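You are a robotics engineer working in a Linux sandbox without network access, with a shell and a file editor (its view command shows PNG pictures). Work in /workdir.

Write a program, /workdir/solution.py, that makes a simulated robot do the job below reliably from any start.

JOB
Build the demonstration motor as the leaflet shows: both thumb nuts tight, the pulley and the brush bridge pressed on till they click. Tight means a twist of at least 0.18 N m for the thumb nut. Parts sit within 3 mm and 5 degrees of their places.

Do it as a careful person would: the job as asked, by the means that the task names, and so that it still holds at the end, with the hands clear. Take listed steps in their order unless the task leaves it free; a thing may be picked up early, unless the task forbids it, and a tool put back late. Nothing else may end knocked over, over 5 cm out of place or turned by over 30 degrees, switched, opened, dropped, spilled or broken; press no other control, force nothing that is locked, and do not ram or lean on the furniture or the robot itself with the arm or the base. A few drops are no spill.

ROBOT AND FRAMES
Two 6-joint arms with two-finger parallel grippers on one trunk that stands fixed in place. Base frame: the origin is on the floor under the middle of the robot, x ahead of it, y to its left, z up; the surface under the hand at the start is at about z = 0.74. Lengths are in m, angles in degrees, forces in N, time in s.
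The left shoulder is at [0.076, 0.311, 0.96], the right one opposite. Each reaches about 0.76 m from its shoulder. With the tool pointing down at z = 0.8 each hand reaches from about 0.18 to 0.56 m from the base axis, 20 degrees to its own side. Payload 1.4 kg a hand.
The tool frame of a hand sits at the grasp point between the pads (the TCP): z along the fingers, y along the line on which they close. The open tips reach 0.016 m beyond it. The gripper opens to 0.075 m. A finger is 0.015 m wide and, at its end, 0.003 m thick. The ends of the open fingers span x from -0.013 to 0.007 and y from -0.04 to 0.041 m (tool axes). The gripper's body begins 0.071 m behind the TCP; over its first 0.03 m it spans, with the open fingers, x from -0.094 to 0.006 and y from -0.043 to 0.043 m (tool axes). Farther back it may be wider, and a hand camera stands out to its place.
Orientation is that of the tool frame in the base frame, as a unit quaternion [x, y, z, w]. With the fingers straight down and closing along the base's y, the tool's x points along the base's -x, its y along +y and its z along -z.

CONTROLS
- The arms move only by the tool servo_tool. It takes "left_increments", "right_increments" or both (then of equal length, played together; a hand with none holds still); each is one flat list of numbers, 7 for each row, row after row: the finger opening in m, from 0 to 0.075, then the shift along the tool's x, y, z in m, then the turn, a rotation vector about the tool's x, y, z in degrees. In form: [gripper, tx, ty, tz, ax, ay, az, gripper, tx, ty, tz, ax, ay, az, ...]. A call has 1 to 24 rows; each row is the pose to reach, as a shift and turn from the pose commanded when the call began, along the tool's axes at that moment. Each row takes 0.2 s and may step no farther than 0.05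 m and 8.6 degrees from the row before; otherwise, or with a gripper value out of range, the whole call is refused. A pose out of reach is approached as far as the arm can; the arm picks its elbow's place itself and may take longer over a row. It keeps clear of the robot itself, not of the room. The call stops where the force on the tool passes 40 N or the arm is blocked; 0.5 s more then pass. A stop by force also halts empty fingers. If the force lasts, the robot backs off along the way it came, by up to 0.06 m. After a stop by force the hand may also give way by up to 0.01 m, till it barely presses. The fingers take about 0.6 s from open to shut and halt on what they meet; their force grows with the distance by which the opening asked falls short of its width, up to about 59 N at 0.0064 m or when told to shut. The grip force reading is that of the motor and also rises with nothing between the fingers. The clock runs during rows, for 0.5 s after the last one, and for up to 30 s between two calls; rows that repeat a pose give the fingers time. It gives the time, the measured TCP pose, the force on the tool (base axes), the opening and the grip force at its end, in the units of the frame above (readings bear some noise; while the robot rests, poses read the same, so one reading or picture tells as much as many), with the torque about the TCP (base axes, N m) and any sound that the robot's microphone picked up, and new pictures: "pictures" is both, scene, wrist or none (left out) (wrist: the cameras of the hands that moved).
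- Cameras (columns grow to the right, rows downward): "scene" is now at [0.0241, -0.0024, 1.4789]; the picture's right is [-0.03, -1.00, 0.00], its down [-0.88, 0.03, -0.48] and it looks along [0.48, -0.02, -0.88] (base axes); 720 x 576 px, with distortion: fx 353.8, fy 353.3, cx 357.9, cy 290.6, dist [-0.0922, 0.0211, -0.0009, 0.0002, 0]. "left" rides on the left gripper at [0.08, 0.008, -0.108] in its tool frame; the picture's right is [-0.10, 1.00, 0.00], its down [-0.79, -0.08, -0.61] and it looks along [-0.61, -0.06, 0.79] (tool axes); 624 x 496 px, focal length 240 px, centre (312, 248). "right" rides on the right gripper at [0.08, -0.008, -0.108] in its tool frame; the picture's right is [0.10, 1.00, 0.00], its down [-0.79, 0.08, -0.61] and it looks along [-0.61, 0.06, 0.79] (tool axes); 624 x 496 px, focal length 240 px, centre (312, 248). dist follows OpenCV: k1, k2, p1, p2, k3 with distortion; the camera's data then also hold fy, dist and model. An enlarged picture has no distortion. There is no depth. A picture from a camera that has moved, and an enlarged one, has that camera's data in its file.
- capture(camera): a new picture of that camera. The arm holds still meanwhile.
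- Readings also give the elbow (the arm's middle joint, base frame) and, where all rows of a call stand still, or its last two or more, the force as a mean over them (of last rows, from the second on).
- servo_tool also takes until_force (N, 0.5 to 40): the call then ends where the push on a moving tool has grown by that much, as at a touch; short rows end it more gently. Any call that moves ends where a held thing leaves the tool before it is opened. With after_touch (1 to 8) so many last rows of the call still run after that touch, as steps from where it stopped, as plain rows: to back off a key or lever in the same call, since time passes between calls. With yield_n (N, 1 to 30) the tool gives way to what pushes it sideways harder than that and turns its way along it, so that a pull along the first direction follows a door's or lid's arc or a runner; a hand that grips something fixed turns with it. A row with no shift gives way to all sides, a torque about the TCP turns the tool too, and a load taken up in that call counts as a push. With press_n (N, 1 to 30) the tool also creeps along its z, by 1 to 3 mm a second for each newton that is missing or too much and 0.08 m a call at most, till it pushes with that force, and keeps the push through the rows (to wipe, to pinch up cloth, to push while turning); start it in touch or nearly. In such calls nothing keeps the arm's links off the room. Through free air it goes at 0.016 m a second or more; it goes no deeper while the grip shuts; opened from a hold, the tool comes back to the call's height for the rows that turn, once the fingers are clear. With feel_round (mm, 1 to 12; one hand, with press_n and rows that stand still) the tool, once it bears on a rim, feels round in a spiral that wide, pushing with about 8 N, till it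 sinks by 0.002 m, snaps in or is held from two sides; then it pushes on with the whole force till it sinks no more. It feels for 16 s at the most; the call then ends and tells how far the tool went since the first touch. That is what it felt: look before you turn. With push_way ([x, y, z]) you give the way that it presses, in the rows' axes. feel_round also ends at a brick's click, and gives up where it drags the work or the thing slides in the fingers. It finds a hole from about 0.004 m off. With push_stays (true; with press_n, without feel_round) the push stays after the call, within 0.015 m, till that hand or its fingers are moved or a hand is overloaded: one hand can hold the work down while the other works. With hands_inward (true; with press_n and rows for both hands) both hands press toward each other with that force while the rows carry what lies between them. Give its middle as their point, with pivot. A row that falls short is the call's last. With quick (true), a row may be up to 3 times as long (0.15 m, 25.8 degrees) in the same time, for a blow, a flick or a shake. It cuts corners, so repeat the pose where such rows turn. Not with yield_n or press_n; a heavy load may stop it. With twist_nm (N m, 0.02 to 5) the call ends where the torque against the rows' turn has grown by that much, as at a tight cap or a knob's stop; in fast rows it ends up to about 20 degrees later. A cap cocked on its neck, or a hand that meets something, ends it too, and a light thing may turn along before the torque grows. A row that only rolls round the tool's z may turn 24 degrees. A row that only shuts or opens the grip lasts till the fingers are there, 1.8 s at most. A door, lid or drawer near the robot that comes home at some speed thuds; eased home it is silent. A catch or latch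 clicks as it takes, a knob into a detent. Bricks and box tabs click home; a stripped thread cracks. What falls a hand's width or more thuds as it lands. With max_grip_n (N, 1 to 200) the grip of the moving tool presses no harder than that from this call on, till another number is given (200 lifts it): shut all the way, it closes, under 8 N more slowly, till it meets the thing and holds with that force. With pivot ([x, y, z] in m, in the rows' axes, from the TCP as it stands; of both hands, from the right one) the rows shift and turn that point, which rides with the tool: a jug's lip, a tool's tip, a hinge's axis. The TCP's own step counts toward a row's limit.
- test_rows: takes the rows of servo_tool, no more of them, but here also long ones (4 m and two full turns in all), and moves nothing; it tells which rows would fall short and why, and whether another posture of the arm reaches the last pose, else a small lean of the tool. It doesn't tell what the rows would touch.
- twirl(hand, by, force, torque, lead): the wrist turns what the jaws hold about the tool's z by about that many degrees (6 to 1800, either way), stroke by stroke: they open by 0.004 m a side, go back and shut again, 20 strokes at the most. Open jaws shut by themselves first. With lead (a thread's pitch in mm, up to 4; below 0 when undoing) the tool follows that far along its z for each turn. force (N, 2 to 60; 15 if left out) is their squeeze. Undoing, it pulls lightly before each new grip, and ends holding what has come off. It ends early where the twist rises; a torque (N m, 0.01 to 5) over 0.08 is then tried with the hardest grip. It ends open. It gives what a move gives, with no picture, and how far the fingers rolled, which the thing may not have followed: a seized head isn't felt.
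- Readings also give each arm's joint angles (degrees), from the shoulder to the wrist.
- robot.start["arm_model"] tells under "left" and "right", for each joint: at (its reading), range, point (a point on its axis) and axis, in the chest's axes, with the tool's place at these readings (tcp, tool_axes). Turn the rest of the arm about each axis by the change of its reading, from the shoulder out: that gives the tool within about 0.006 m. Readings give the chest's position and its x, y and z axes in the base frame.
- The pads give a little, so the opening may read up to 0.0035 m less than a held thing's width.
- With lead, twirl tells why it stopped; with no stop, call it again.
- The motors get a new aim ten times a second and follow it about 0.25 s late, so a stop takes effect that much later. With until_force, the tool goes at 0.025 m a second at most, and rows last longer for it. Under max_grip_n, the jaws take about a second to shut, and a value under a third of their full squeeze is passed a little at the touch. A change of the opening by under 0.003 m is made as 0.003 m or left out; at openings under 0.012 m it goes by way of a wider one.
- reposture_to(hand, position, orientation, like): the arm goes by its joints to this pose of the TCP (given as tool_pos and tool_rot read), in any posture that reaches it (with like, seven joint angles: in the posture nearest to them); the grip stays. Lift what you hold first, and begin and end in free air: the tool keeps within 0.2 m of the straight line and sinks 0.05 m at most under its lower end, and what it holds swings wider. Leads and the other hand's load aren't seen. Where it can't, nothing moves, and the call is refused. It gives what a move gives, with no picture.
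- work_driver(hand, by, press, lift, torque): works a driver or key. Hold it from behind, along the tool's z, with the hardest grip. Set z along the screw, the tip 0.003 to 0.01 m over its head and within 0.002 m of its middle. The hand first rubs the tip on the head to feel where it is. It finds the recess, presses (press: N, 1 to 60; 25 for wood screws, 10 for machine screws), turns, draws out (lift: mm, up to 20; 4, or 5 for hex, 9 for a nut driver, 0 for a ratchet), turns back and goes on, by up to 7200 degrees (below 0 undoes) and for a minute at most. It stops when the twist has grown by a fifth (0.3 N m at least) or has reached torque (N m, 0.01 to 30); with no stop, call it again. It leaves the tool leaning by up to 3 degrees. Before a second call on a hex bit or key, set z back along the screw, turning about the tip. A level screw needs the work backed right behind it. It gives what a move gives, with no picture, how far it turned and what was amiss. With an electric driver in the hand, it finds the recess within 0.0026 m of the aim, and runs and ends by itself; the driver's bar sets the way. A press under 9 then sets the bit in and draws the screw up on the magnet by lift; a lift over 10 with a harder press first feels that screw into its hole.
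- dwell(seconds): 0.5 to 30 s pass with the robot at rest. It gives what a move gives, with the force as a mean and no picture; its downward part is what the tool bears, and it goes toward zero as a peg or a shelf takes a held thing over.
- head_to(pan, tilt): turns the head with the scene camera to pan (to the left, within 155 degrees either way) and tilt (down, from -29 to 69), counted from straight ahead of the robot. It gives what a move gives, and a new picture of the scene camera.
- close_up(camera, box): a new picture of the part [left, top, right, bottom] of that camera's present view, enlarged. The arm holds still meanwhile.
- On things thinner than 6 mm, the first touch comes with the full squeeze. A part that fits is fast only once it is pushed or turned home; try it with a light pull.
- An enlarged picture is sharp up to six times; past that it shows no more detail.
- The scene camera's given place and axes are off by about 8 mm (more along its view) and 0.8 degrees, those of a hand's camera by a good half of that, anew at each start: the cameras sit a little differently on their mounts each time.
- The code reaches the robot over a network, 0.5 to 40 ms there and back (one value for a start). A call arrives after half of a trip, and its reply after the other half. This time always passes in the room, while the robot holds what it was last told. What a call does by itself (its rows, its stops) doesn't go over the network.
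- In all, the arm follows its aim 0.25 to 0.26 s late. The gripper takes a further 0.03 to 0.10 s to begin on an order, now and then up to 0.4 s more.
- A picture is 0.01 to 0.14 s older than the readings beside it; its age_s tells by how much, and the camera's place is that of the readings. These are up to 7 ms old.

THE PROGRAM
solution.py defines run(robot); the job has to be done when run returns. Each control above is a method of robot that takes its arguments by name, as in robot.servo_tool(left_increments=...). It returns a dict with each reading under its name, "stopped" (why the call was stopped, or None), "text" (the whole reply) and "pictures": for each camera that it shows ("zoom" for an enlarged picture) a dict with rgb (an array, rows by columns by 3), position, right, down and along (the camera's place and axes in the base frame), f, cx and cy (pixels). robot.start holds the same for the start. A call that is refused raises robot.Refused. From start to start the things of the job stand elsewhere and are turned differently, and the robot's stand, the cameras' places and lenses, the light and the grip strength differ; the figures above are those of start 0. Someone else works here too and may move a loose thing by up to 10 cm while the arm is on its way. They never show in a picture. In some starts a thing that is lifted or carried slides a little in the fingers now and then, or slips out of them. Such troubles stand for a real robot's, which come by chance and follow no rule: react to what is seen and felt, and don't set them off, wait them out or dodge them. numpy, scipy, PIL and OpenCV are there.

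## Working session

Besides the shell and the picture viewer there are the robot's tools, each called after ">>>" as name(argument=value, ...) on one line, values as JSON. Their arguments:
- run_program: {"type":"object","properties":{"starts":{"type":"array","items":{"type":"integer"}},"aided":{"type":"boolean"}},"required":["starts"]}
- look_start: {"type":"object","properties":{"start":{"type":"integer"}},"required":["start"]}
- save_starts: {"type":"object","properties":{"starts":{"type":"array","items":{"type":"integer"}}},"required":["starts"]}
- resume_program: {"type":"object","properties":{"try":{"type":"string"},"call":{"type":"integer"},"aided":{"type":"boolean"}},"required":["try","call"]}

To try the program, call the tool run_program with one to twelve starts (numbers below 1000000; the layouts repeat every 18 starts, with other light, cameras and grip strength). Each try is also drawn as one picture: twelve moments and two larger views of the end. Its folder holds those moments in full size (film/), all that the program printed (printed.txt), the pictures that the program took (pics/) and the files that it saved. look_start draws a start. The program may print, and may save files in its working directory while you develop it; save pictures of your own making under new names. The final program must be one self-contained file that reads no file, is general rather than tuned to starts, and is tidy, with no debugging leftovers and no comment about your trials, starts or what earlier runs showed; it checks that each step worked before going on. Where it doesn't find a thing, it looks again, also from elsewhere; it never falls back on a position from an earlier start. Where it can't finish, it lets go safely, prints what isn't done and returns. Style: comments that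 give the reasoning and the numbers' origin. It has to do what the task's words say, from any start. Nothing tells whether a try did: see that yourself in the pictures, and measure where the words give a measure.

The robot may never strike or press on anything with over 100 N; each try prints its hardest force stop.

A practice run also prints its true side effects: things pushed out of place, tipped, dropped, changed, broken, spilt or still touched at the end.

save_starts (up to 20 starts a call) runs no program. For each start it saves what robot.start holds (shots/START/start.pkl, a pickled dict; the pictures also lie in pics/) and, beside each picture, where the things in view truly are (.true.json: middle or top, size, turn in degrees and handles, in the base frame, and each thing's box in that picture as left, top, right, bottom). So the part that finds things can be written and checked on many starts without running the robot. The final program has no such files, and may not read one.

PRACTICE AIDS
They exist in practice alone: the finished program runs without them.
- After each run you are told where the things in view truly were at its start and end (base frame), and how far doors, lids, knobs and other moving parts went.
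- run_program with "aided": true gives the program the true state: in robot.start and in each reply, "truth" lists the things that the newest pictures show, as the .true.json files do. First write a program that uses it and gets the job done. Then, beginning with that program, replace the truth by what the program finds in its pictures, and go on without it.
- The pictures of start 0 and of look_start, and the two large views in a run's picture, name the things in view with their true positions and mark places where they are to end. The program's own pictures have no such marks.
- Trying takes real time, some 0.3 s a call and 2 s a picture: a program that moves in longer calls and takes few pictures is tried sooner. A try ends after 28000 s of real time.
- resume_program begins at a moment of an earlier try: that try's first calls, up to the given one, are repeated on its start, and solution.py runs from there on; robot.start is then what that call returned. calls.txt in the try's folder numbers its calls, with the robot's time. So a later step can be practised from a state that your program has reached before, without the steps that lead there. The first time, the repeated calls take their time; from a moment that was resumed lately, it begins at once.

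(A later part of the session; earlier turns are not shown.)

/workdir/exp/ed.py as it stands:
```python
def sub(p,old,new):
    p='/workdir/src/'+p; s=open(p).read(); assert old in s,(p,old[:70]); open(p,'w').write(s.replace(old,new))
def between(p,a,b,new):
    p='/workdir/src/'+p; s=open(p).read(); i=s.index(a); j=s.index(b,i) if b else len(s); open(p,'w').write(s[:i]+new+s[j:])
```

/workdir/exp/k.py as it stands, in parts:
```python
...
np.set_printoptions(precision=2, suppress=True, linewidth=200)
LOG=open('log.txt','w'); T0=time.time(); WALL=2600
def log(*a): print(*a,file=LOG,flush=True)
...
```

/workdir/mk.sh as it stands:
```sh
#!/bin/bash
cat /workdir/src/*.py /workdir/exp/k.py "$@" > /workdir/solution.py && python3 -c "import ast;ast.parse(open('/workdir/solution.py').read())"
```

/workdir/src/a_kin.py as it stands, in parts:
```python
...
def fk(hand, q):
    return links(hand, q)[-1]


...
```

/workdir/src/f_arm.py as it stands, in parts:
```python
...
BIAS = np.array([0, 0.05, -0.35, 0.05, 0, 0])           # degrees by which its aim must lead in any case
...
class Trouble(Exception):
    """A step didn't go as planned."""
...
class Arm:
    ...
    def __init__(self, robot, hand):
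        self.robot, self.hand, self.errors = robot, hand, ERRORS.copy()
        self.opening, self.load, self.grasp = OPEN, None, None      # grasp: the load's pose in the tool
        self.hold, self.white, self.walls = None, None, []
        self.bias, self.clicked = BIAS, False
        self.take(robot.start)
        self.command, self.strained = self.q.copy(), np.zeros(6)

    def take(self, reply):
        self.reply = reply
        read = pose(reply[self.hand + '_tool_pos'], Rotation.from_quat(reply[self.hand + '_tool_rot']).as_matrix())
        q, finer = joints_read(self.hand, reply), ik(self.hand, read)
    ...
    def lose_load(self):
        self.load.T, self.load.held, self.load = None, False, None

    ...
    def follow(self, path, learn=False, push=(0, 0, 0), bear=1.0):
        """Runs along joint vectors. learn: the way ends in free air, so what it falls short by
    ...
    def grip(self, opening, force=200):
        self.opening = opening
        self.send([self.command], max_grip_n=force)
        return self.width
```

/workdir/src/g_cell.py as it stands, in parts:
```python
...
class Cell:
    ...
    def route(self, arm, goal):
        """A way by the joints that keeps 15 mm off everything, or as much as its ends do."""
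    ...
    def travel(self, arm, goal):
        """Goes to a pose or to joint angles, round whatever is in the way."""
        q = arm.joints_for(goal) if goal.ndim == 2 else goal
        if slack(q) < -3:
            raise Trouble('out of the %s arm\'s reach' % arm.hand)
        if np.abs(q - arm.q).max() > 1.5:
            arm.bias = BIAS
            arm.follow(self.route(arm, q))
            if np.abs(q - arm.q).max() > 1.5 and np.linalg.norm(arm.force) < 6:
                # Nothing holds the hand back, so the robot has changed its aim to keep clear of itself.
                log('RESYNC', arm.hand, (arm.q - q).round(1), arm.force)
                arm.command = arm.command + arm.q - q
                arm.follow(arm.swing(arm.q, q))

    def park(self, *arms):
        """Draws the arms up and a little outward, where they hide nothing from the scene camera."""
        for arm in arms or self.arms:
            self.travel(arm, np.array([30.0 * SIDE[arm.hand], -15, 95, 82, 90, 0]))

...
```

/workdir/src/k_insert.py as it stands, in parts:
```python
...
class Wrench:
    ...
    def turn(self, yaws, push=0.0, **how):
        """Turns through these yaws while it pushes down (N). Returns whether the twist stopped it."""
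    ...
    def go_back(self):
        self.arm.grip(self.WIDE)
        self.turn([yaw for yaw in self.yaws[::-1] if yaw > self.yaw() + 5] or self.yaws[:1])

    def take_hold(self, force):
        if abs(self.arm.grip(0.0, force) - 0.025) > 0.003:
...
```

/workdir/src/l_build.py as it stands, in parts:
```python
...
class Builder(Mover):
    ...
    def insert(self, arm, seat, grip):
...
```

```bash
cd /workdir; cat src/l_build.py src/c_parts.py
```

```text
# ---------------------------------------------------------------- building the motor

TIGHT = 0.32        # N m as read: the 0.18 that is asked, and 0.14 that the joints' friction may add to the reading


class Builder(Mover):
    def fit_part(self, seat):
        """One step of the leaflet; after a trouble it goes on from where the part has got to."""
        part = next((part for part in self.world.parts if part.seat is seat), None) or self.mount(seat)
        if seat.kind is NUT and not part.fastened:
            self.tighten(part)
        if seat.kind is PULLEY and not part.fastened:
            self.squeeze(part)
        if seat.kind is BRIDGE and not part.fastened:
            self.unseat(part, seat.T)
        self.confirm(part)

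    def mount(self, seat):
        """Takes a part to its seat, by way of other grips if need be."""
        world = self.world
        for _ in range(9):
            parts = [part for part in world.parts if part.kind is seat.kind and not part.seat]
            if all(part.T is None for part in parts):
                self.sweep(parts[0])
            parts = [part for part in parts if part.on_base is not None] or [part for part in parts if part.T is not None]
            t = time.process_time()
            plans = [plan for plan in (self.plan(part, seat, False) for part in parts) if plan and plan[0] < 3.3]
            for part in sorted(parts, key=lambda part: -part.T[2, 2]):
                plans = plans or [plan for plan in [self.plan(part, seat)] if plan]
            part = min(plans, key=lambda plan: plan[0])[1][0][0].part if plans else parts[0]
            neighbour = self.leaning_on(part) if plans else self.hindering(part, seat)
            if neighbour:
                self.put_aside(neighbour)
                continue
            if not plans:
                self.fetch_base()
                raise Trouble('no grip brings the %s to its place' % seat.kind.name)
            cost, moves = min(plans, key=lambda plan: plan[0])
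            log('PLAN', seat.name, '%.1f' % cost, [(a.arm.hand[0], g.hold.lean, round(g.hold.width / MM), round(g.cost, 1), round(h.cost, 1)) for a, g, b, h in moves], 'cpu %.1f' % (time.process_time() - t))
            here, take, _, leave = moves[0]
            if len(moves) > 1:
                self.shift(moves[0])
            elif self.pick(here.arm, part, take):
                self.insert(here.arm, seat, leave)
                return part
        raise Trouble('the %s can\'t be brought to its place' % seat.kind.name)

    def loose(self, but):
        return [part for part in self.world.parts if part is not but and part.T is not None and part.on_base is None]

    def leaning_on(self, part):
        for other in self.loose(part) if lies_flat(part.kind, part.T, 10) else ():
            if other.kind is not ARMATURE and not lies_flat(other.kind, other.T, 10) and clearance(part.body, other.body) < 0.002:
                return other

    def hindering(self, part, seat):
        """A loose part without which there would be a plan, or else a close neighbour."""
        place = seat.kind.shape, self.world.base.T @ seat.T
        others = sorted(self.loose(part), key=lambda other: min(clearance(part.body, other.body, 0.2), 0.6 * clearance(place, other.body, 0.3)))
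        for other in others[:4]:
            T, other.T = other.T, None
            plan, other.T = self.plan(part, seat), T
            if plan:
                return other
        return next((other for other in others if clearance(part.body, other.body, 0.06) < 0.05), None)

    def insert(self, arm, seat, grip):
        part, base, self.trying = arm.load, self.world.base.T, grip.T
        place = inv(base) @ grip.T @ inv(grip.hold.G)
        if part.kind is NUT:                            # it goes on with the wrist turned back for the first stroke
            wrench = Wrench(arm, seat, base, inv(arm.grasp))
            if len(wrench.yaws) < 7:
                raise Trouble('the nut lies badly in the fingers')
            place = seat.T @ rot('z', wrench.yaws[0])
        job = Insertion(self, arm, seat, place)
        self.travel(arm, job.at(seat.clear))
        for _ in range(4):
            job.line_up()
            if self.start_nut(job, wrench) if part.kind is NUT else self.press_on(job) if part.kind in (PULLEY, BRIDGE) else job.lower():
                part.seat, part.on_base, part.fastened = seat, seat.T, arm.clicked and part.kind in (PULLEY, BRIDGE)
                self.release(arm, Wrench.WIDE if part.kind is NUT else grip.opening)
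                part.fastened &= arm.clicked
                return self.world.move_base(self.world.base.T)
            log('BACK OFF')
            job.back_off()
        raise Trouble('the %s won\'t go in' % seat.name)

    def press_on(self, job):
        job.arm.clicked = False
        if not job.feed(job.seat.entry - 0.005):
            return False
        mark(self, 'press_' + job.seat.kind.name)
        job.feed(0.002, 3)
        job.press(18 if job.seat.kind is PULLEY else 22)
        return True

    def squeeze(self, part):
        """Presses the pulley home between the fingers, one on its face and one behind its post, which
        can't slide the base. If even that gives no click, it has to go on the other way round."""
        base, wide = self.world.base.T, 0.056
        places = [pose((0.0805, y, z)) @ rot('z', yaw) @ DOWN @ rot('y', tilt) @ pose((0, 0, -0.016))
                  for y, z in ((-0.013, 0.046), (-0.006, 0.058)) for yaw in (90, 270) for tilt in range(-45, 46, 15)]
        options = [(min(arm.spare(base @ G), arm.spare(shifted(base @ G, 0.04 * UP))), arm, G) for arm in self.arms for G in places]
        options = [(min(spare, 15) + 3000 * self.room(arm, base @ G, wide, far=0.004), arm, G) for spare, arm, G in options if spare > 3]
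        if options:
            _, arm, G = max(options, key=lambda option: option[0])
            self.park(*(other for other in self.arms if other is not arm))
            arm.grip(wide)
            self.travel(arm, shifted(base @ G, 0.04 * UP))
            G, arm.clicked = self.base_seen(arm, part.middle) @ G, False
            arm.approach(G, UP, 0.025, 0.015, 0.007, 0)
            if gap(arm.T, G)[0] > 0.005:
                raise Trouble('the fingers met something beside the pulley')
            for force in (25, 45):
                if not arm.clicked:
                    arm.grip(0.0, force)
                    log('  squeeze', force, arm.width, arm.clicked, six(inv(G) @ arm.T))
            part.fastened = arm.clicked
            arm.grip(wide)
            self.rise(arm)
        if not part.fastened:
            self.unseat(part, part.seat.T @ twins(PULLEY)[2])

    def start_nut(self, job, wrench):
        """Sets the nut on its stud and gives it a first turn; a light pull tells if the thread has caught."""
        arm = job.arm
        if not job.feed(job.seat.entry - 0.001, 7):
            return False
        arm.move(job.at(job.left() - 0.003), 0.03)
        log('  on stud', job.state(), arm.force)
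        wrench.base, wrench.tool = job.base, pose(job.left() * UP) @ inv(arm.grasp)
        wrench.turn(wrench.yaws[1:], 3.0, twist_nm=0.15)
        height = arm.T[2, 3]
        arm.move(shifted(arm.T, 0.006 * UP), 0.03)
        log('  pull', round((arm.T[2, 3] - height) / MM, 1), arm.force)
        if arm.T[2, 3] - height < 0.003:
            return True
        wrench.tool = pose(0.015 * UP) @ wrench.tool
        arm.move(wrench.at(wrench.yaw()))
        wrench.turn(wrench.yaws[::-1])
        return False

    def tighten(self, part):
        seat, world = part.seat, self.world
        wrench = max((Wrench(arm, seat, world.base.T) for arm in self.arms), key=lambda w: len(w.yaws) + 4 * (w.arm is self.nearest(part)))
        if len(wrench.yaws) < 5:
            raise Trouble('no hand can turn the %s' % seat.name)
        arm, start = wrench.arm, wrench.yaws[0]
        self.park(*(other for other in self.arms if other is not arm))
        if arm.opening != Wrench.WIDE:
            arm.grip(Wrench.WIDE)
        self.travel(arm, shifted(wrench.at(start), 0.035 * UP))
        wrench.base, found = self.examine(arm, part)
        if found.support < 0.45:
            self.unseat(part, None)
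        arm.approach(wrench.at(start), UP, 0.02, 0.008, 0)
        mark(self, 'nut_%d' % SEATS.index(seat))
        for _ in range(3):
            if not part.fastened:
                wrench.run_down()
                part.fastened = wrench.draw_tight(TIGHT)
                wrench.go_back()
        self.rise(arm)
        if not part.fastened:
            raise Trouble('the %s doesn\'t get tight' % seat.name)

    def nearest(self, part):
        return min(self.arms, key=lambda arm: np.linalg.norm(arm.T[:3, 3] - part.middle))

    def examine(self, arm, part):
        """The base's pose and the fit of a part in its seat, as this arm's camera sees them."""
        kind, seat, world = part.kind, part.seat, self.world
        base = self.base_seen(arm, part.middle)
        view = arm.look(part.middle, kind.radius + 0.015, arm.white)
        others = [(shape, base @ inv(world.base.T) @ T) for shape, T in world.bodies([part])] + [(arm.shape(camera=False), arm.T)]
        found = Fit(None, -1)
        for out in (0, 0.004, 0.009):
            if found.support < 0.8:
                guess = shifted(base @ seat.T, base[:3, :3] @ seat.out * out)
                new = fit(kind.shape, guess, [view], others, 0.003, (guess, (0.002, 0.002, 0.002, 3, 3, 20 if kind.round else 3)))
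                new = world.judge(kind, new, view, others)
                found = new if new.support > found.support + 0.04 else found
        note('seated', view, [(kind.shape, found.T)] + others, kind.name, '%.2f' % found.support, found.count, (apply(inv(base) @ found.T, kind.middle) - apply(seat.T, kind.middle)).round(4) / MM, six(inv(base) @ found.T @ inv(seat.T))[3:])
        return base, found

    def vantages(self, part):
        """Arms and poses from which to look at a part on the base, each from another side."""
        options = [(arm, self.viewpoint(arm, part.middle, 0.19, yaw, tilt)) for arm in self.arms for tilt in (10, -15) for yaw in range(0, 360, 30)]
        options = [(arm, T) for arm, T in options if arm.reaches(T, 5) and self.room(arm, T) > 0.02]
        P, others, chosen = apply(part.T, part.kind.shape.filling), self.world.bodies([part]), []
        for arm, T in sorted(options, key=lambda o: hidden((o[1] @ o[0].mount)[:3, 3], P, others).mean() + 0.3 * gap(o[0].T, o[1])[0]):
            if all(gap(T, S)[1] > 50 for _, S in chosen):
                chosen.append((arm, T))
        return chosen[:2]

    def confirm(self, part):
        """Measures how a part sits, and looks from other sides before it believes bad news."""
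        kind, seat, arm, seen = part.kind, part.seat, self.nearest(part), []
        views = [(arm, None)] * int(np.linalg.norm(arm.T[:3, 3] - part.middle) < 0.13)
        for arm, T in itertools.chain(views, (view for _ in [0] for view in self.vantages(part))):
            if T is not None:
                self.park(*(other for other in self.arms if other is not arm))
                self.travel(arm, T)
            base, found = self.examine(arm, part)
            if found.support > 0.55:
                sits = aligned(kind, inv(base) @ found.T, seat.T)
                off = apply(sits, kind.middle) - apply(seat.T, kind.middle)
                if off @ seat.out < 0.0022 and np.linalg.norm(off) < 0.0035 and gap(sits, seat.T)[1] < 4:
                    return
                seen.append(sits)
        self.unseat(part, seen[-1] if seen else None)

    def unseat(self, part, on_base):
        name = part.seat.name
        part.seat, part.on_base, part.T, part.fastened = None, on_base, None, False
        self.world.move_base(self.world.base.T)
        part.top = UP if on_base is None else part.T[:3, 2]
        raise Trouble('the %s doesn\'t sit in its place' % name)

    # ---- the whole job

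    def prepare(self):
        self.first_look()
        for arm in self.arms:
            self.calibrate(arm, 4)
            self.park(arm)

    def let_go(self):
        """Sets down whatever is held, and draws the empty hands up."""
        for arm in self.arms:
            if arm.load and arm.width < arm.hold.width - 0.006:
                arm.lose_load()
            if arm.load:
                arm.load.T = arm.T @ arm.grasp
                arm.move(shifted(arm.T, self.way_off(arm.load)))
                self.put_back(arm)
            elif arm.T[2, 3] < 0.9:
                arm.follow([arm.q])
                if arm.opening == 0:
                    arm.grip(min(OPEN, arm.width + 0.012))
                self.rise(arm, 0.06)

    def persist(self, step, *args):
        """Does a step; after a trouble it frees the hands, looks afresh and tries again."""
        for attempt in range(7):
            try:
                if attempt:
                    self.let_go()
                    if step != self.prepare:
                        self.look_again()
                return step(*args)
            except (Trouble, self.robot.Refused) as trouble:
                last = trouble
                if self.trying is not None:
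                    self.shunned.append(self.trying)
                self.trying = None
                print('Trying again:', trouble)
                log('TROUBLE', trouble)
        raise Trouble(last)

    def build(self):
        self.persist(self.prepare)
        mark(self, 'cal')
        self.persist(self.fetch_base)
        mark(self, 'base')
        for seat in SEATS:
            self.shunned = []
            self.persist(self.fit_part, seat)
            mark(self, str(SEATS.index(seat)))
        for seat in SEATS:                              # the magnets alone stand loose, so they are checked once more
            if seat.kind in (RED, BLUE):
                self.persist(self.fit_part, seat)
        self.park()
        log('DONE')


# ---------------------------------------------------------------- the kit and the hand
# All sizes in mm, measured by fitting these shapes to enlarged pictures. The base's frame lies
# on its plate: x toward the pulley's end, y toward the blue pocket and the threaded studs.

TABLE, BOARD, PLATE = 0.74, 0.746, 0.758        # heights of the three surfaces (m)
POST_X, ROD_Y, ROD_TOP, STUD_TOP = 70, 16, 64, 73
PIN_X, PIN_Y, PIN_TOP = -41, 19, 13.5
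POCKET_X, POCKET_Y, POCKET_TOP = 12, 36, 12.2
POST_TOP, AXIS_Z = 53.6, 50                     # a post's height, and the shaft's in its slot


def make_base():
    s = Shape(3)
    s.box(-125, 125, -65, 65, -14.7, 0, bevel=1.5, step=6)
    s.block(-120, 120, -60, 60, -18, -14)
    for x in (-POST_X, POST_X):
        for y, top in ((-ROD_Y, ROD_TOP), (ROD_Y, STUD_TOP)):
            s.cylinder(2.9, 3, top - 1.5, (x, y), ends=())
            s.ring(1.75, top, 1, (x, y))
    for y in (-PIN_Y, PIN_Y):
        s.cylinder(1.9, 1, PIN_TOP - 2, (PIN_X, y), ends=())
    for y in (-POCKET_Y, POCKET_Y):
        x0, x1, y0, y1 = POCKET_X - 29.4, POCKET_X + 29.4, y - 14.4, y + 14.4
        s.prism([(x0, y0), (x1, y0), (x1, y1), (x0, y1)], 0, POCKET_TOP)
        s.prism([(x0 + 3.8, y0 + 3.8), (x0 + 3.8, y1 - 3.8), (x1 - 3.8, y1 - 3.8), (x1 - 3.8, y0 + 3.8)], 0, 8, ends=(0,))
        for wall in ((x0, x1, y0, y0 + 3.8), (x0, x1, y1 - 3.8, y1), (x0, x0 + 3.8, y0, y1), (x1 - 3.8, x1, y0, y1)):
            s.block(*wall, 0, POCKET_TOP - 0.8)
    for x in (-108, -90):                       # the two terminals
        s.cylinder(6.1, 0, 4, (x, -48), n=12)
        s.cylinder(4.5, 4, 12.2, (x, -48), n=12, ends=(1,))
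    return s.done()


def make_post():
    s = Shape(2)
    half = [(26, 0), (26, POST_TOP), (5.6, POST_TOP), (3.35, 51.4), (3.35, 47)]
    s.prism(half + [(-y, z) for y, z in half[::-1]], -8.9, 8.9, axis=0)
    s.block(-9, 9, -26, 26, 0, 47)
    for k in (-1, 1):
        s.solid([(x, k * y, z) for x in (-9, 9) for y, z in half[:4] + [(3.35, 0)]])
        s.ring(3.5, POST_TOP, 1, (0, k * ROD_Y))
        s.ring(3.5, 0, -1, (0, k * ROD_Y))
        s.edge((-9, k * 8.2, POST_TOP), (9, k * 8.2, POST_TOP), UP, UP)         # where the brass ends
        for x in (-1, 1):
            s.edge((8.9 * x, k * 8.2, 47), (8.9 * x, k * 8.2, POST_TOP), (x, 0, 0), (x, 0, 0))
            s.edge((8.9 * x, k * 8.2, 47), (8.9 * x, k * 3.35, 47), (x, 0, 0), (x, 0, 0))
    return s.done()


def make_bar():
    s = Shape(2)
    s.box(-9, 9, -26, 26, 0, 12, bevel=0.5)
    for y in (-ROD_Y, ROD_Y):
        s.ring(3.5, 12, 1, (0, y))
        s.ring(3.5, 0, -1, (0, y))
    return s.done()


def make_magnet():
    s = Shape(2.5)
    s.box(-25, 25, -10, 10, 0, 70, bevel=1.0)
    return s.done()


def make_nut():
    s = Shape(2)
    s.cylinder(13, 3.8, 15, n=12)
    s.cylinder(8, 0, 3.8, ends=(0,))
    s.ring(3.25, 15, 1)
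    s.ring(3.25, 0, -1)
    return s.done()


def make_pulley():
    s = Shape(2)
    s.cylinder(17, 0, 5, n=32)
    s.cylinder(13.3, 5, 10, ends=())
    s.cylinder(17, 10, 15, n=32)
    s.ring(4, 15, 1, step=1)
    s.ring(4, 0, -1, step=1)
    return s.done()


def make_armature():
    """Along z, from the commutator's end to the pulley's; 0 is midway between the spacers."""
    s = Shape(2)
    for r, lo, hi, ends in ((2.95, -85, -60.8, (0,)), (5.95, -60.8, -52.6, (0,)), (7, -52.6, -30.5, (0, 1)),
                            (2.95, -30.5, -22, ()), (5.95, 46, 60.8, (1,)), (2.95, 60.8, 81.2, ()),
                            (4.95, 81.2, 86.2, (0, 1)), (2.95, 86.2, 99.2, (1,))):
        s.cylinder(r, lo, hi, ends=ends)
    s.cylinder(22.2, -13.3, 37.5, n=36)
    s.solid([(*p, z) for z, r in ((-22, 10), (-17, 19), (41, 19), (46, 10)) for p in circle(r, 10)])
    return s.done()


def make_cradle():
    """The two wooden rests, in the frame of an armature that lies with its x down."""
    s = Shape(6)
    for z in (-70, 70):
        s.box(-3, 30, -20, 20, z - 7, z + 7)
    return s.done()


def make_bridge():
    s = Shape(2.5)
    s.prism([(-26, 0), (-12, 0), (-12, 66.5), (12, 66.5), (12, 0), (26, 0), (26, 80), (-26, 80)], -8, 8, axis=0)
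    s.block(-8, 8, -26, 26, 66.5, 80)
    for k in (-1, 1):
        s.block(-8, 8, k * 12, k * 26, 0, 68)
        s.block(-4, 4, k * 7, k * 12, 45, 56)       # the brushes
        s.ring(2.4, 0, -1, (0, k * PIN_Y))
    return s.done()


@functools.lru_cache(maxsize=None)
def make_hand(half, camera=True):
    """The hand in the tool's frame, each finger half (mm) from the middle: they are thin plates
    with a straight edge on the camera's side and a slanting one on the other."""
    s = Shape(1.5)
    cuts = [(16, -4.9, 0, 2.7), (-10.7, -25.4, 0, 7.6), (-45, -60, 4.6, 20.8)]    # z, back x, inner y, outer y
    for side in (-1, 1):
        rims = [np.array([(7, half + y0, z), (7, half + y1, z), (x, half + y1, z), (x, half + y0, z)]) * (1, side, 1)
                for z, x, y0, y1 in cuts]
        for A, B in zip(rims, rims[1:]):
            s.solid(np.vstack([A, B]))
            faces = [unit(np.cross(A[(i + 1) % 4] - A[i], B[i] - A[i])) for i in range(4)]
            faces = [n * np.sign(n @ (a - A.mean(0))) for n, a in zip(faces, A)]
            for i in range(4):
                s.edge(A[i], B[i], faces[i], faces[i - 1], sharp=False)
                if A is rims[0]:
                    s.edge(A[i], A[(i + 1) % 4], faces[i], (0, 0, 1), sharp=False, step=1)
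        s.solid([(x, side * (half + y), z) for z, back, out in ((-45, -60, 21), (-56, -90, 29), (-68, -90, 29))
                 for x in (8, back) for y in (0, out)])
    s.block(-94, 9, -45, 45, -84, -58)
    s.block(-76, -12, -32, 32, -160, -84)
    if camera:
        s.solid([(x, y, z) for y in (-30, 30) for x, z in ((-12, -100), (64, -118), (98, -91), (114, -112), (80, -145), (-12, -145))])
    return s.done()


class Kind:
    """A kind of thing. paint tells its colour from the tones (see tones). round: it may stand
    turned any way about its z. flips: it looks the same upside down. tilts: the angles between
    its z and the vertical at which it may be found."""

    def __init__(self, name, shape, paint, round=False, flips=False, tilts=None):
        self.name, self.shape, self.paint, self.round, self.flips = name, shape, paint, round, flips
        self.low, self.high = shape.low, shape.high
        self.middle, self.size = (self.low + self.high) / 2, self.high - self.low
        self.radius = np.linalg.norm(shape.corners - self.middle, axis=1).max()
        ups = [(math.sin(t) * math.cos(a), math.sin(t) * math.sin(a), math.cos(t))
               for t in np.radians(tilts or range(0, 91 if flips else 181, 15))
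               for a in ([0] if round else np.linspace(-np.pi / 2, np.pi / 2, 1 + 2 * int(6 * math.sin(t) + 0.5)))]
        self.attitudes = np.array([rot('z', yaw)[:3, :3] @ level(up) for up in ups
                                   for yaw in range(0, 1 if round and abs(up[2]) > 0.999 else 360, 4 if tilts else 10)])


# The colour limits lie between the clusters that the kit's paints form in the tones.
BASE = Kind('base', make_base(), lambda r, b, v: (abs(r) < 0.12) & (abs(b) < 0.12) & (v > -0.5), tilts=(0,))
POST = Kind('post', make_post(), lambda r, b, v: (v < -0.8) & (r < 0.15) & (abs(b) < 0.3))
BAR = Kind('bar', make_bar(), lambda r, b, v: (abs(r + 0.02) < 0.06) & (abs(b - 0.07) < 0.05) & (v > -0.6) | (v > 0.3) & (b > -0.1),
           flips=True)
NUT = Kind('nut', make_nut(), lambda r, b, v: (b < -0.55) & (r < 0.4) | (v > 0.3) & (b < -0.15), round=True)
PULLEY = Kind('pulley', make_pulley(), lambda r, b, v: (b < -0.8) & (abs(r - 0.22) < 0.15) & (v > -0.5), round=True, flips=True)
ARMATURE = Kind('armature', make_armature(), lambda r, b, v: (r > 0.3) & (b < -0.5) & (r > -0.42 * b) | (v < -0.6) & (b < 0.15) & (r > -0.1),
                round=True, tilts=(80, 90, 100))
RED = Kind('red magnet', make_magnet(), lambda r, b, v: (r > 0.65) & (b > -0.3), flips=True)
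BLUE = Kind('blue magnet', make_magnet(), lambda r, b, v: (r < -0.28) & (b > 0.4), flips=True)
BRIDGE = Kind('bridge', make_bridge(), lambda r, b, v: (abs(r - 0.47) < 0.14) & (abs(b + 0.33) < 0.15) & (v < -0.3))
CRADLE = make_cradle()
for kind, mass in ((POST, 0.06), (BAR, 0.025), (NUT, 0.03), (PULLEY, 0.03), (ARMATURE, 0.36), (RED, 0.2), (BLUE, 0.2), (BRIDGE, 0.05)):
    kind.mass = mass


def is_table(r, b, v):
    return (abs(r + 0.2) < 0.07) & (abs(b - 0.21) < 0.07) & (v > -0.9)


def is_green_board(r, b, v):
    return (abs(r + 0.37) < 0.07) & (abs(b + 0.13) < 0.07) & (v > -0.9)


def is_cream_board(r, b, v):
    return (abs(r - 0.01) < 0.06) & (abs(b + 0.04) < 0.06) & (v > -0.6)
```

```bash
cd /workdir; cat src/e_world.py; cat lg; cat exp/ed.py; cat exp/t1.py
```

```text
# ---------------------------------------------------------------- what lies on the table

class Thing:
    """A thing with its pose; T is None while it isn't known where it is. on_base: its pose in the
    base's frame, if it is on there. seat: the place that it has been put in. top: the way that its
    upper face pointed when it was last let go of."""

    def __init__(self, kind):
        self.kind, self.T, self.on_base, self.seat = kind, None, None, None
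        self.held, self.fastened, self.top = False, False, UP

    @property
    def middle(self):
        return apply(self.T, self.kind.middle)

    @property
    def body(self):
        return self.kind.shape, self.T


def top_view(views, grain=0.0012):
    """Pictures from one eye, joined as if that camera looked straight down on the table."""
    eye = views[0].eye
    size = (int(1.4 / grain), int(0.7 / grain))         # y from 0.65 to -0.75, x from 0.82 to 0.12
    f = (eye[2] - TABLE) / grain
    top = View({'rgb': np.zeros((*size[::-1], 3), np.uint8), 'f': f, 'cx': (0.65 - eye[1]) / grain, 'cy': (0.82 - eye[0]) / grain},
               pose(eye, np.array([(0, -1, 0), (-1, 0, 0), (0, 0, -1)]).T), views[0].white)
    rays = top.ray(np.dstack(np.meshgrid(np.arange(size[0]), np.arange(size[1]))))
    best = np.full(size[::-1], -1e9)
    for view in views:
        uv = view.project(eye + rays).astype(np.float32)
        inner = np.minimum(uv, view.size - 1 - uv).min(2)
        use = (inner > best) & (inner > 0)
        top.rgb[use], best[use] = cv2.remap(view.rgb, uv, None, cv2.INTER_CUBIC)[use], inner[use]
    return top


def polygon(mask):
    return cv2.approxPolyDP(cv2.convexHull(cv2.findNonZero(mask.astype(np.uint8))), 4, True)[:, 0]


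def lies_flat(kind, T, within=3.0):
    up = np.abs(T[2, :3])
    return (max(up[2], math.hypot(up[0], up[1])) if kind.round else up.max()) > math.cos(math.radians(within))


class World:
    def __init__(self):
        self.base = Thing(BASE)
        # Tall things come first, since they may hide the low ones.
        self.parts = [Thing(k) for k in (ARMATURE, RED, BLUE, POST, POST, BRIDGE, PULLEY, BAR, BAR, NUT, NUT)]
        self.table, self.walls, self.boards, self.cradle, self.leaflet = None, [], [], None, None
        self.extra = []                                 # the hand, while its camera's picture is searched

    def bodies(self, but=()):
        things = [t.body for t in [self.base, *self.parts] if t.T is not None and not t.held and t not in but]
        return things + [b for b in (self.cradle, self.leaflet) if b] + self.extra

    def put(self, part, T):
        if part.kind in (BAR, PULLEY) and T[:3, 2] @ (part.top + 0.3 * UP) < 0:      # their faces look alike
            T = T @ twins(part.kind)[2]
        part.T = T
        if part.kind is ARMATURE and self.cradle is None and abs(T[2, 3] - BOARD - 0.030) < 0.002:
            along = unit(T[:3, 2] * (1, 1, 0))
            self.cradle = CRADLE, pose(T[:3, 3], np.array([-UP, np.cross(along, -UP), along]).T)

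    def room(self, body, but=(), far=0.03, graze=0.0):
        """The least gap (m), up to far, between a (shape, pose) pair and everything else. The
        table and the boards count as graze lower, since a fingertip may brush them."""
        P = apply(body[1], body[0].corners)
        low, high = P.min(0) - far, P.max(0) + far
        least = min(far, P[:, 2].min() - TABLE + graze, *(-(P[:, :2] @ wall[:2] + wall[2]).max() for wall in self.walls))
        for other in self.bodies(but) + [(shape, shifted(T, -graze * UP)) for shape, T in self.boards]:
            Q = apply(other[1], other[0].corners)
            if np.all(Q.max(0) > low) and np.all(Q.min(0) < high):
                least = min(least, clearance(body, other, far))
        return least

    def move_base(self, T):
        self.base.T = pose((*T[:2, 3], PLATE)) @ rot('z', yaw_of(T))
        for part in self.parts:
            if part.on_base is not None:
                part.T = self.base.T @ part.on_base

    def ground(self, P, plate=True):
        """The height of the table, a board or the base's plate under these points."""
        z = np.full(len(P), TABLE)
        slabs = [(shape.corners.max(0), T, BOARD) for shape, T in self.boards]
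        if plate and self.base.T is not None:
            slabs.append((BASE.high, self.base.T, PLATE))
        for half, T, height in slabs:
            z[np.all(np.abs(apply(inv(T), P)[:, :2]) < half[:2], axis=1)] = height
        return z

    def rested(self, kind, T, eye):
        """The pose, moved along the line of sight till the thing rests on what is under it: one
        picture tells a thing's direction well, but its distance badly."""
        for _ in range(2):
            P, ray = apply(T, kind.shape.P), apply(T, kind.middle) - eye
            # Points within 2 mm of a board's edge may as well lie beside it.
            under = np.min([self.ground(P + d) for d in np.c_[circle(0.002, 4), np.zeros(4)]], axis=0)
            lift = (under - P[:, 2]).max()
            if kind is ARMATURE and abs(T[2, 2]) < 0.05 and under.max() == BOARD:
                lift = BOARD + 0.030 - T[2, 3]          # its axis in the cradle
            T = shifted(T, ray * lift / ray[2])
        return T

    def propped(self, thing, T):
        """Whether a board's edge or another thing is near enough to hold this one at a slant."""
        P = apply(T, thing.kind.shape.P[::3])
        under = [self.ground(P + d) for d in np.c_[circle(0.003, 4), np.zeros(4)]]
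        return np.ptp(under) > 0 or any(depth_in(shape, apply(inv(S), P)).max() > -0.004 for shape, S in self.bodies([thing]))

    def refine(self, thing, T, view, reach=0.004, others=None):
        """Fits a thing that rests on the table. Only a hand's camera is near enough to tell its height."""
        kind, others = thing.kind, self.bodies([thing]) if others is None else others
        close = np.linalg.norm(view.eye - T[:3, 3]) < 0.45
        for again in (False, True):
            if kind is not BASE and not (close and again):
                T = self.rested(kind, T, view.eye)
            found = fit(kind.shape, T, [view], others, reach, (T, (0.01, 0.01, 0.02 if kind is BASE else 0.005 if close else 0.002, 10, 10, 10)))
            T, reach = found.T, 0.002
            if found.support < 0.4 - 0.15 * close:
                break
        found = self.judge(kind, right_way_up(kind, found, view, others), view, others)
        if kind is not BASE and not close:
            found.T = self.rested(kind, found.T, view.eye)
        if not lies_flat(kind, T):
            found.support *= 0.97 if self.propped(thing, self.rested(kind, found.T, view.eye)) else 0.85
        return found

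    @staticmethod
    def judge(kind, found, view, others):
        """Lowers a fit's support where little of the thing is in sight or its colour is wrong."""
        P = apply(found.T, kind.shape.filling)
        uv = view.project(P)
        seen = view.inside(uv) & ~hidden(view.eye, P, others)
        colour = view.smooth(1)[tuple(uv[seen].astype(int).T[::-1])]
        share = kind.paint(*tones(colour, view.white)).mean() if seen.any() else 0.0
        found.support *= min(1.0, 0.6 + share) * min(1.0, 0.4 + 1.5 * seen.mean())
        if kind is BASE:                                # red and blue on the right sides?
            uv = view.project(apply(found.T, [[(x * MM, k * (POCKET_Y + y) * MM, 0.011) for x in range(-10, 36, 5) for y in (-12, 12)]
                                              for k in (-1, 1)]))
            uv = np.clip(uv, 0, view.size - 1).astype(int)
            r, b, _ = tones(view.smooth(1)[uv[..., 1], uv[..., 0]], view.white)
            found.support *= 1.0 if (r - b)[0].mean() > (r - b)[1].mean() + 0.3 else 0.5
        return found

    def near(self, thing, view, centre, reach):
        """The best fit within reach of centre: lying flat, if that fits well, else in any attitude."""
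        kind, others, best = thing.kind, self.bodies([thing]), Fit(None, -1)
        flat = np.abs(kind.attitudes[:, 2]).max(1) > 0.999
        for attitudes in (kind.attitudes[flat], kind.attitudes[~flat]):
            if len(attitudes) and best.support < 0.87:
                for T in search(kind, attitudes, view, centre, reach, others):
                    best = max(best, self.refine(thing, T, view, 0.003 + 0.04 * kind.radius, others), key=lambda f: f.support)
        return best

    def find(self, thing, view, tries=4):
        """The best fit of a thing at the largest patches of its colour that nothing else explains."""
        kind = thing.kind
        height = PLATE + BASE.middle[2] if kind is BASE else BOARD + 0.5 * np.median(kind.size)
        px = view.f / np.linalg.norm(view.on_level(view.size / 2, height) - view.eye)
        # A part may lie on the base's plate, so only what stands on the plate is left out.
        known = [(shape, T) for shape, T in self.bodies([thing]) if shape is not BASE.shape or kind in (RED, BLUE, BAR)]
        free = self.table_mask(view, height) * (1 - cv2.dilate(covered(view, known), np.ones((3, 3))))

        def density(paint, width):
            patch = cv2.morphologyEx(paint(*view.tones()) * free, cv2.MORPH_OPEN, np.ones((max(2, int(width * px)),) * 2))
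            return cv2.stackBlur(patch.astype(np.float32), (int(min(np.median(kind.size), 0.09) * px) * 2 + 1,) * 2)
        weight = density(kind.paint, 0.004)
        if kind is BASE:                                # white, with some red and some blue near
            weight *= np.minimum(1, 40 * np.sqrt(np.abs(density(RED.paint, 0) * density(BLUE.paint, 0))))
        best = Fit(None)
        for _ in range(tries):
            _, most, _, uv = cv2.minMaxLoc(weight)
            if most < 0.08 or best.support > GOOD_FIT:
                break
            found = self.near(thing, view, view.on_level(uv, height), 0.006 + 0.4 * kind.radius)
            best = max(best, found, key=lambda f: f.support)
            cv2.circle(weight, uv, int(0.9 * kind.radius * px), 0, -1)
        return best

    def on_table(self, P, margin=0.0):
        return (P[..., :2] @ self.table[:, :2].T + self.table[:, 2]).max(-1) < -margin

    def table_mask(self, view, height):
        uv = np.dstack(np.meshgrid(*(np.arange(0, n, 4) + 1.5 for n in view.size)))
        mask = self.on_table(view.on_level(uv, height), 0.003) & (view.ray(uv)[..., 2] < 0)
        return cv2.resize(mask.astype(np.uint8), tuple(view.size), interpolation=cv2.INTER_NEAREST)

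    def find_table(self, top):
        mask = cv2.morphologyEx(is_table(*top.tones()).astype(np.uint8), cv2.MORPH_OPEN, np.ones((7, 7)))
        _, labels, stats, _ = cv2.connectedComponentsWithStats(mask)
        large = np.flatnonzero(stats[1:, 4] > 0.1 * stats[1:, 4].max()) + 1
        self.table = ConvexHull(top.on_level(polygon(np.isin(labels, large)), TABLE)[:, :2]).equations
        self.walls = self.table[self.table[:, 0] > -0.5]    # one may stand at any edge but the robot's

    def find_leaflet(self, top):
        """The leaflet is the white sheet that runs out of the far side of the top view."""
        self.leaflet = None
        mask = BASE.paint(*top.tones()) & (cv2.dilate(covered(top, self.bodies()), np.ones((7, 7))) == 0)
        mask &= self.table_mask(top, TABLE) > 0
        mask = cv2.morphologyEx(cv2.morphologyEx(mask.astype(np.uint8), cv2.MORPH_OPEN, np.ones((3, 3))), cv2.MORPH_CLOSE, np.ones((5, 5)))
        _, labels, stats, _ = cv2.connectedComponentsWithStats(mask)
        far = [i for i in range(1, len(stats)) if stats[i, 1] < 12 and stats[i, 4] > 500]
        if far:
            hull = top.on_level(polygon(np.isin(labels, far)), TABLE)
            a, b = max(zip(hull, np.roll(hull, 1, 0)), key=lambda ab: abs(ab[0][1] - ab[1][1]) * (ab[0][0] + ab[1][0] < 2 * hull[:, 0].max() - 0.01))
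            sheet = Shape(20)                           # 0.42 m wide, 0.265 m tall, leaning back
            sheet.box(-4, 190, -218, 218, 0, 2)
            sheet.solid([(x, y, z) for y in (-218, 218) for x, z in ((-4, 0), (190, 0), (50, 270), (130, 270))])
            self.leaflet = sheet.done(), pose((a + b) / 2) @ rot('z', wrap(math.degrees(math.atan2(*(b - a)[1::-1])) + 90, 180))

    def find_boards(self, top):
        tone = top.tones()
        plate = cv2.dilate(covered(top, [b for b in (self.base.body, self.leaflet) if b]), np.ones((7, 7)))
        self.boards = []
        for paint in (is_green_board, is_cream_board):
            mask = cv2.morphologyEx((paint(*tone) & (plate == 0)).astype(np.uint8), cv2.MORPH_OPEN, np.ones((5, 5)))
            count, labels, stats, middles = cv2.connectedComponentsWithStats(mask)
            patches = [i for i in range(1, count) if stats[i, 4] > 300 and self.on_table(top.on_level(middles[i], BOARD))]
            if patches:
                main = max(patches, key=lambda i: stats[i, 4])
                pieces = [i for i in patches if np.linalg.norm(middles[i] - middles[main]) < 150]
                P = top.on_level(np.argwhere(np.isin(labels, pieces))[:, ::-1], BOARD)[:, :2]
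                middle, (a, b), angle = cv2.minAreaRect((P / MM).astype(np.float32))
                slab = Shape(10)
                slab.box(-a / 2 - 1.5, a / 2 + 1.5, -b / 2 - 1.5, b / 2 + 1.5, 0, 6)     # blur trims the patch
                self.boards.append((slab.done(), pose((middle[0] * MM, middle[1] * MM, TABLE)) @ rot('z', angle)))


GOOD_FIT, FAIR_FIT = 0.78, 0.6      # right fits find 0.8 to 0.95 of their edges, wrong ones under 0.6


def right_way_up(kind, found, view, others):
    """A post's top has the brass of the bearing, and a magnet's letter stands nearer its top."""
    if kind is POST:
        spots = [(x, y, z) for x in (-9, 9) for y in (-5, 0, 5) for z in (46.5 if y == 0 else 50,)]
        spots += [(x, y, 53.5) for x in (-6, 0, 6) for y in (-5, 5)]
        def mark(r, b, v): return np.clip(-b, 0, 1)
    elif kind in (RED, BLUE):
        spots = [(x, y, z) for x in range(-10, 11, 2) for y in (-10, 10) for z in range(46, 59, 2)]
        def mark(r, b, v): return np.clip(1 - 2 * np.hypot(r, b), 0, 1)
    else:
        return found
    marks = []
    for T in (found.T, found.T @ pose(kind.middle) @ rot('x', 180) @ pose(-kind.middle)):
        P = apply(T, np.array(spots) * MM)
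        uv = view.project(P)
        seen = view.inside(uv) & ~hidden(view.eye, P, [(kind.shape, T), *others], 0.0012)
        colour = view.smooth(1)[tuple(np.rint(uv[seen]).astype(int).T[::-1])]
        marks.append((mark(*tones(colour, view.white)).mean() if seen.any() else 0.12 * (kind is POST), T))
    if marks[1][0] > marks[0][0] + 0.03:
        found.T = marks[1][1]
    return found


def plate_white(view, T):
    """The plate's colour, from spots of it that nothing stands on."""
    uv = view.project(apply(T, [(x * MM, y * MM, 0) for x in range(-115, 116, 10) for y in (-58, -40, 40, 58) if abs(x - 12) > 40]))
    uv = uv[view.inside(uv)].astype(int)
    colours = view.smooth(1)[uv[:, 1], uv[:, 0]]
    return np.median(colours[colours.min(1) >= np.median(colours.min(1))], axis=0)


def rough_white(view):
    """The brightest twelfth of the middle of a top view is plate and cream board."""
    h, w = view.rgb.shape[:2]
    colours = view.rgb[h // 4:3 * h // 4:3, w // 4:4 * w // 5:3].reshape(-1, 3).astype(np.float32)
    return np.median(colours[colours.min(1) > np.percentile(colours.min(1), 92)], axis=0)


def levelling(T, eye):
    """The correction of a camera's pose that puts the base, as it saw it, flat on the table."""
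    tilt = pose(eye, level(T[:3, 2])) @ pose(-eye)
    return shifted(tilt, (0, 0, PLATE - (tilt @ T)[2, 3]))
#!/bin/bash
# lg RUN [from-regex] [n]
sed 's/  */ /g; s/np.float64//g' runs/$1/log.txt | grep -v 'joints allow a turn about the tool.s z of: [^,]*, [^,]*$' | grep -v "'stops so far: [0-9]*'\]$" | sed 's/"[a-z]* joints allow[^"]*",* *//' | grep -v '^cal\|^drag\|^sync' | cut -c1-200 | awk -v p="${2:-.}" '$0~p{f=1} f' | head -${3:-100}
def sub(p,old,new):
    p='/workdir/src/'+p; s=open(p).read(); assert old in s,(p,old[:70]); open(p,'w').write(s.replace(old,new))
def between(p,a,b,new):
    p='/workdir/src/'+p; s=open(p).read(); i=s.index(a); j=s.index(b,i) if b else len(s); open(p,'w').write(s[:i]+new+s[j:])
import os,sys; os.chdir('/tmp'); exec(open('/workdir/solution.py').read())
def log(*a): print(*a)
class Fake: Refused=Exception; start=pickle.load(open('/workdir/shots/0/start.pkl','rb'))
rng=np.random.default_rng(0)
for h in SIDE:
    for _ in range(200):
        q=rng.uniform([-60,-20,40,-60,40,-110],[60,60,120,80,140,110]); e=np.abs(ik(h,fk(h,q))-q).max()
        if e>1e-6 and slack(q)>0: print('ik',q,e)
for f in sys.argv[1:]:
    c=Builder(Fake); restore(c,'/workdir/runs/'+f); t=time.time(); way,bl=c.base_goal(); print('goal t',time.time()-t)
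    if len(way)>1: arm,G=c.base_grip(way[-1]); print(arm.hand,six(G))
    c.world.move_base(way[-1])
    for seat in SEATS:
        part=[p for p in c.world.parts if p.kind is seat.kind and not p.seat][0]
        if part.T is None: continue
        t=time.time(); plan=c.plan(part,seat)
        print(seat.name,plan and ('%.1f'%plan[0],[(a.arm.hand[0],g.hold.lean,round(g.hold.width/MM),round(float(g.cost),1),round(float(h.cost),1)) for a,g,b,h in plan[1]]),'%.1fs'%(time.time()-t))
        part.seat=seat; part.on_base=seat.T; c.world.move_base(c.world.base.T)
```

```bash
cd /workdir; cat > /tmp/e.py <<'E'
import sys; sys.path.insert(0,'/workdir/exp')
from ed import *
sub('f_arm.py',"self.bias, self.clicked = BIAS, False\n","self.bias, self.clicked, self.unsure = BIAS, False, False\n")
sub('f_arm.py',"""                self.command, self.strained = self.q.copy(), np.zeros(6)
                if self.load and 'left the tool' in stopped:
                    self.lose_load()
                return stopped
""","""                self.command, self.strained, self.unsure = self.q.copy(), np.zeros(6), True
                if self.load and 'left the tool' in stopped:
                    self.lose_load()
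                return stopped

    def restate(self):
        \"\"\"Rows count from the robot's aim, which it changes unasked when it is stopped or keeps
        clear of itself. In free air, a change of posture to where the arm is sets that aim anew.\"\"\"
        T, q0 = fk(self.hand, self.command), self.q
        try:
            self.take(self.robot.reposture_to(hand=self.hand, position=T[:3, 3].tolist(), like=self.reply[self.hand + '_joint angles'],
                                              orientation=Rotation.from_matrix(T[:3, :3]).as_quat().tolist()))
            self.unsure = False
        except self.robot.Refused as e:
            log('RESTATE REFUSED', self.hand, e)
            self.unsure = True
        if np.abs(self.q - q0).max() > 0.7: log('RESTATE', self.hand, (self.q - q0).round(1), (self.q - self.command).round(1), self.reply['stopped'])
        if self.load and 'left the tool' in (self.reply['stopped'] or ''):
            self.lose_load()
            raise Trouble('the load slipped out of the %s hand' % self.hand)
""")
between('g_cell.py',"        if np.abs(q - arm.q).max() > 1.5:\n            arm.bias = BIAS","    def park","""        if arm.unsure:
            arm.restate()
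        if np.abs(q - arm.q).max() > 1.5:
            arm.bias = BIAS
            arm.follow(self.route(arm, q))
            arm.restate()

""")
sub('k_insert.py',"""        self.arm.grip(self.WIDE)
        self.turn(""","""        self.arm.grip(self.WIDE)
        if self.arm.unsure:
            self.arm.restate()
        self.turn(""")
E
python3 /tmp/e.py; sed -i 's/WALL=2600/WALL=3300/' exp/k.py; ./mk.sh exp/full.py; ls runs | tail -40; ls runs/*/cp_cal.pkl
```

```text
005_start5
005_start6
005_start7
005_start8
005_start9
006_start13
007_start13
007_start14
007_start15
007_start16
007_start17
008_start0
008_start1
009_start0
009_start1
010_start0
010_start4
011_start2
012_start0
012_start4
013_start0
013_start1
014_start0
014_start14
014_start5
015_start0
015_start12
015_start13
015_start4
015_start5
015_start9
016_start0
017_start0
018_start0
019_start0
020_start0
021_start0
022_start0
023_start0
024_start0
runs/012_start0/cp_cal.pkl
runs/012_start4/cp_cal.pkl
runs/015_start0/cp_cal.pkl
runs/015_start12/cp_cal.pkl
runs/015_start13/cp_cal.pkl
runs/015_start4/cp_cal.pkl
runs/015_start5/cp_cal.pkl
runs/015_start9/cp_cal.pkl
```

```bash
cd /workdir; nproc; free -g | head -2; for s in 0 12 13 4 5 9; do (python3 exp/t1.py 015_start$s/cp_cal.pkl > /tmp/p$s.txt 2>&1 &) ; done; sleep 100; for s in 0 12 13 4 5 9; do echo == $s; grep -i 'pulley (\|pulley None\|None\|bridge\|Error' /tmp/p$s.txt | cut -c1-170; done
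```

```text
2
               total        used        free      shared  buff/cache   available
Mem:               3           0           3           0           0           3
== 0
pulley ('6.0', [('r', 38, 34, 0.4, 0.6), ('r', 90, 34, 0.0, 0.0), ('r', -90, 34, 0.0, 1.8)]) 3.3s
brush bridge ('6.5', [('r', -105, 52, 0.3, 0.1), ('r', -90, 52, 0.0, 0.0), ('r', -60, 52, 0.2, 0.8), ('r', -15, 52, 0.1, 0.2)]) 0.4s
== 12
pulley ('3.5', [('r', 38, 34, 0.3, 2.1)]) 0.6s
brush bridge ('3.9', [('r', -60, 52, 0.6, 0.8), ('r', -15, 52, 0.1, 0.2)]) 0.3s
== 13
bar at the pulley end None 1.9s
brush bridge ('4.7', [('r', 90, 52, 0.0, 0.0), ('r', -60, 52, 0.2, 0.8), ('r', -15, 52, 0.1, 0.2)]) 0.4s
== 4
pulley ('5.1', [('r', 38, 34, 0.3, 0.6), ('r', -90, 34, 0.9, 1.1)]) 2.9s
brush bridge ('4.8', [('r', -90, 52, 0.0, 0.0), ('r', -60, 52, 0.2, 0.8), ('r', -15, 52, 0.1, 0.4)]) 0.5s
== 5
pulley ('7.7', [('r', 45, 34, 0.2, 0.4), ('r', -60, 34, 0.3, 1.3), ('r', -90, 34, 0.4, 1.8)]) 2.4s
brush bridge ('4.6', [('r', -90, 52, 0.0, 0.0), ('r', -60, 52, 0.2, 0.8), ('r', -15, 52, 0.1, 0.2)]) 0.5s
== 9
pulley ('4.5', [('r', 38, 34, 0.3, 0.6), ('r', 60, 34, 0.2, 0.8)]) 5.7s
brush bridge ('4.9', [('r', 90, 52, 0.0, 0.0), ('r', 45, 52, 0.4, 0.4), ('r', -15, 52, 0.1, 0.2)]) 0.2s
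```

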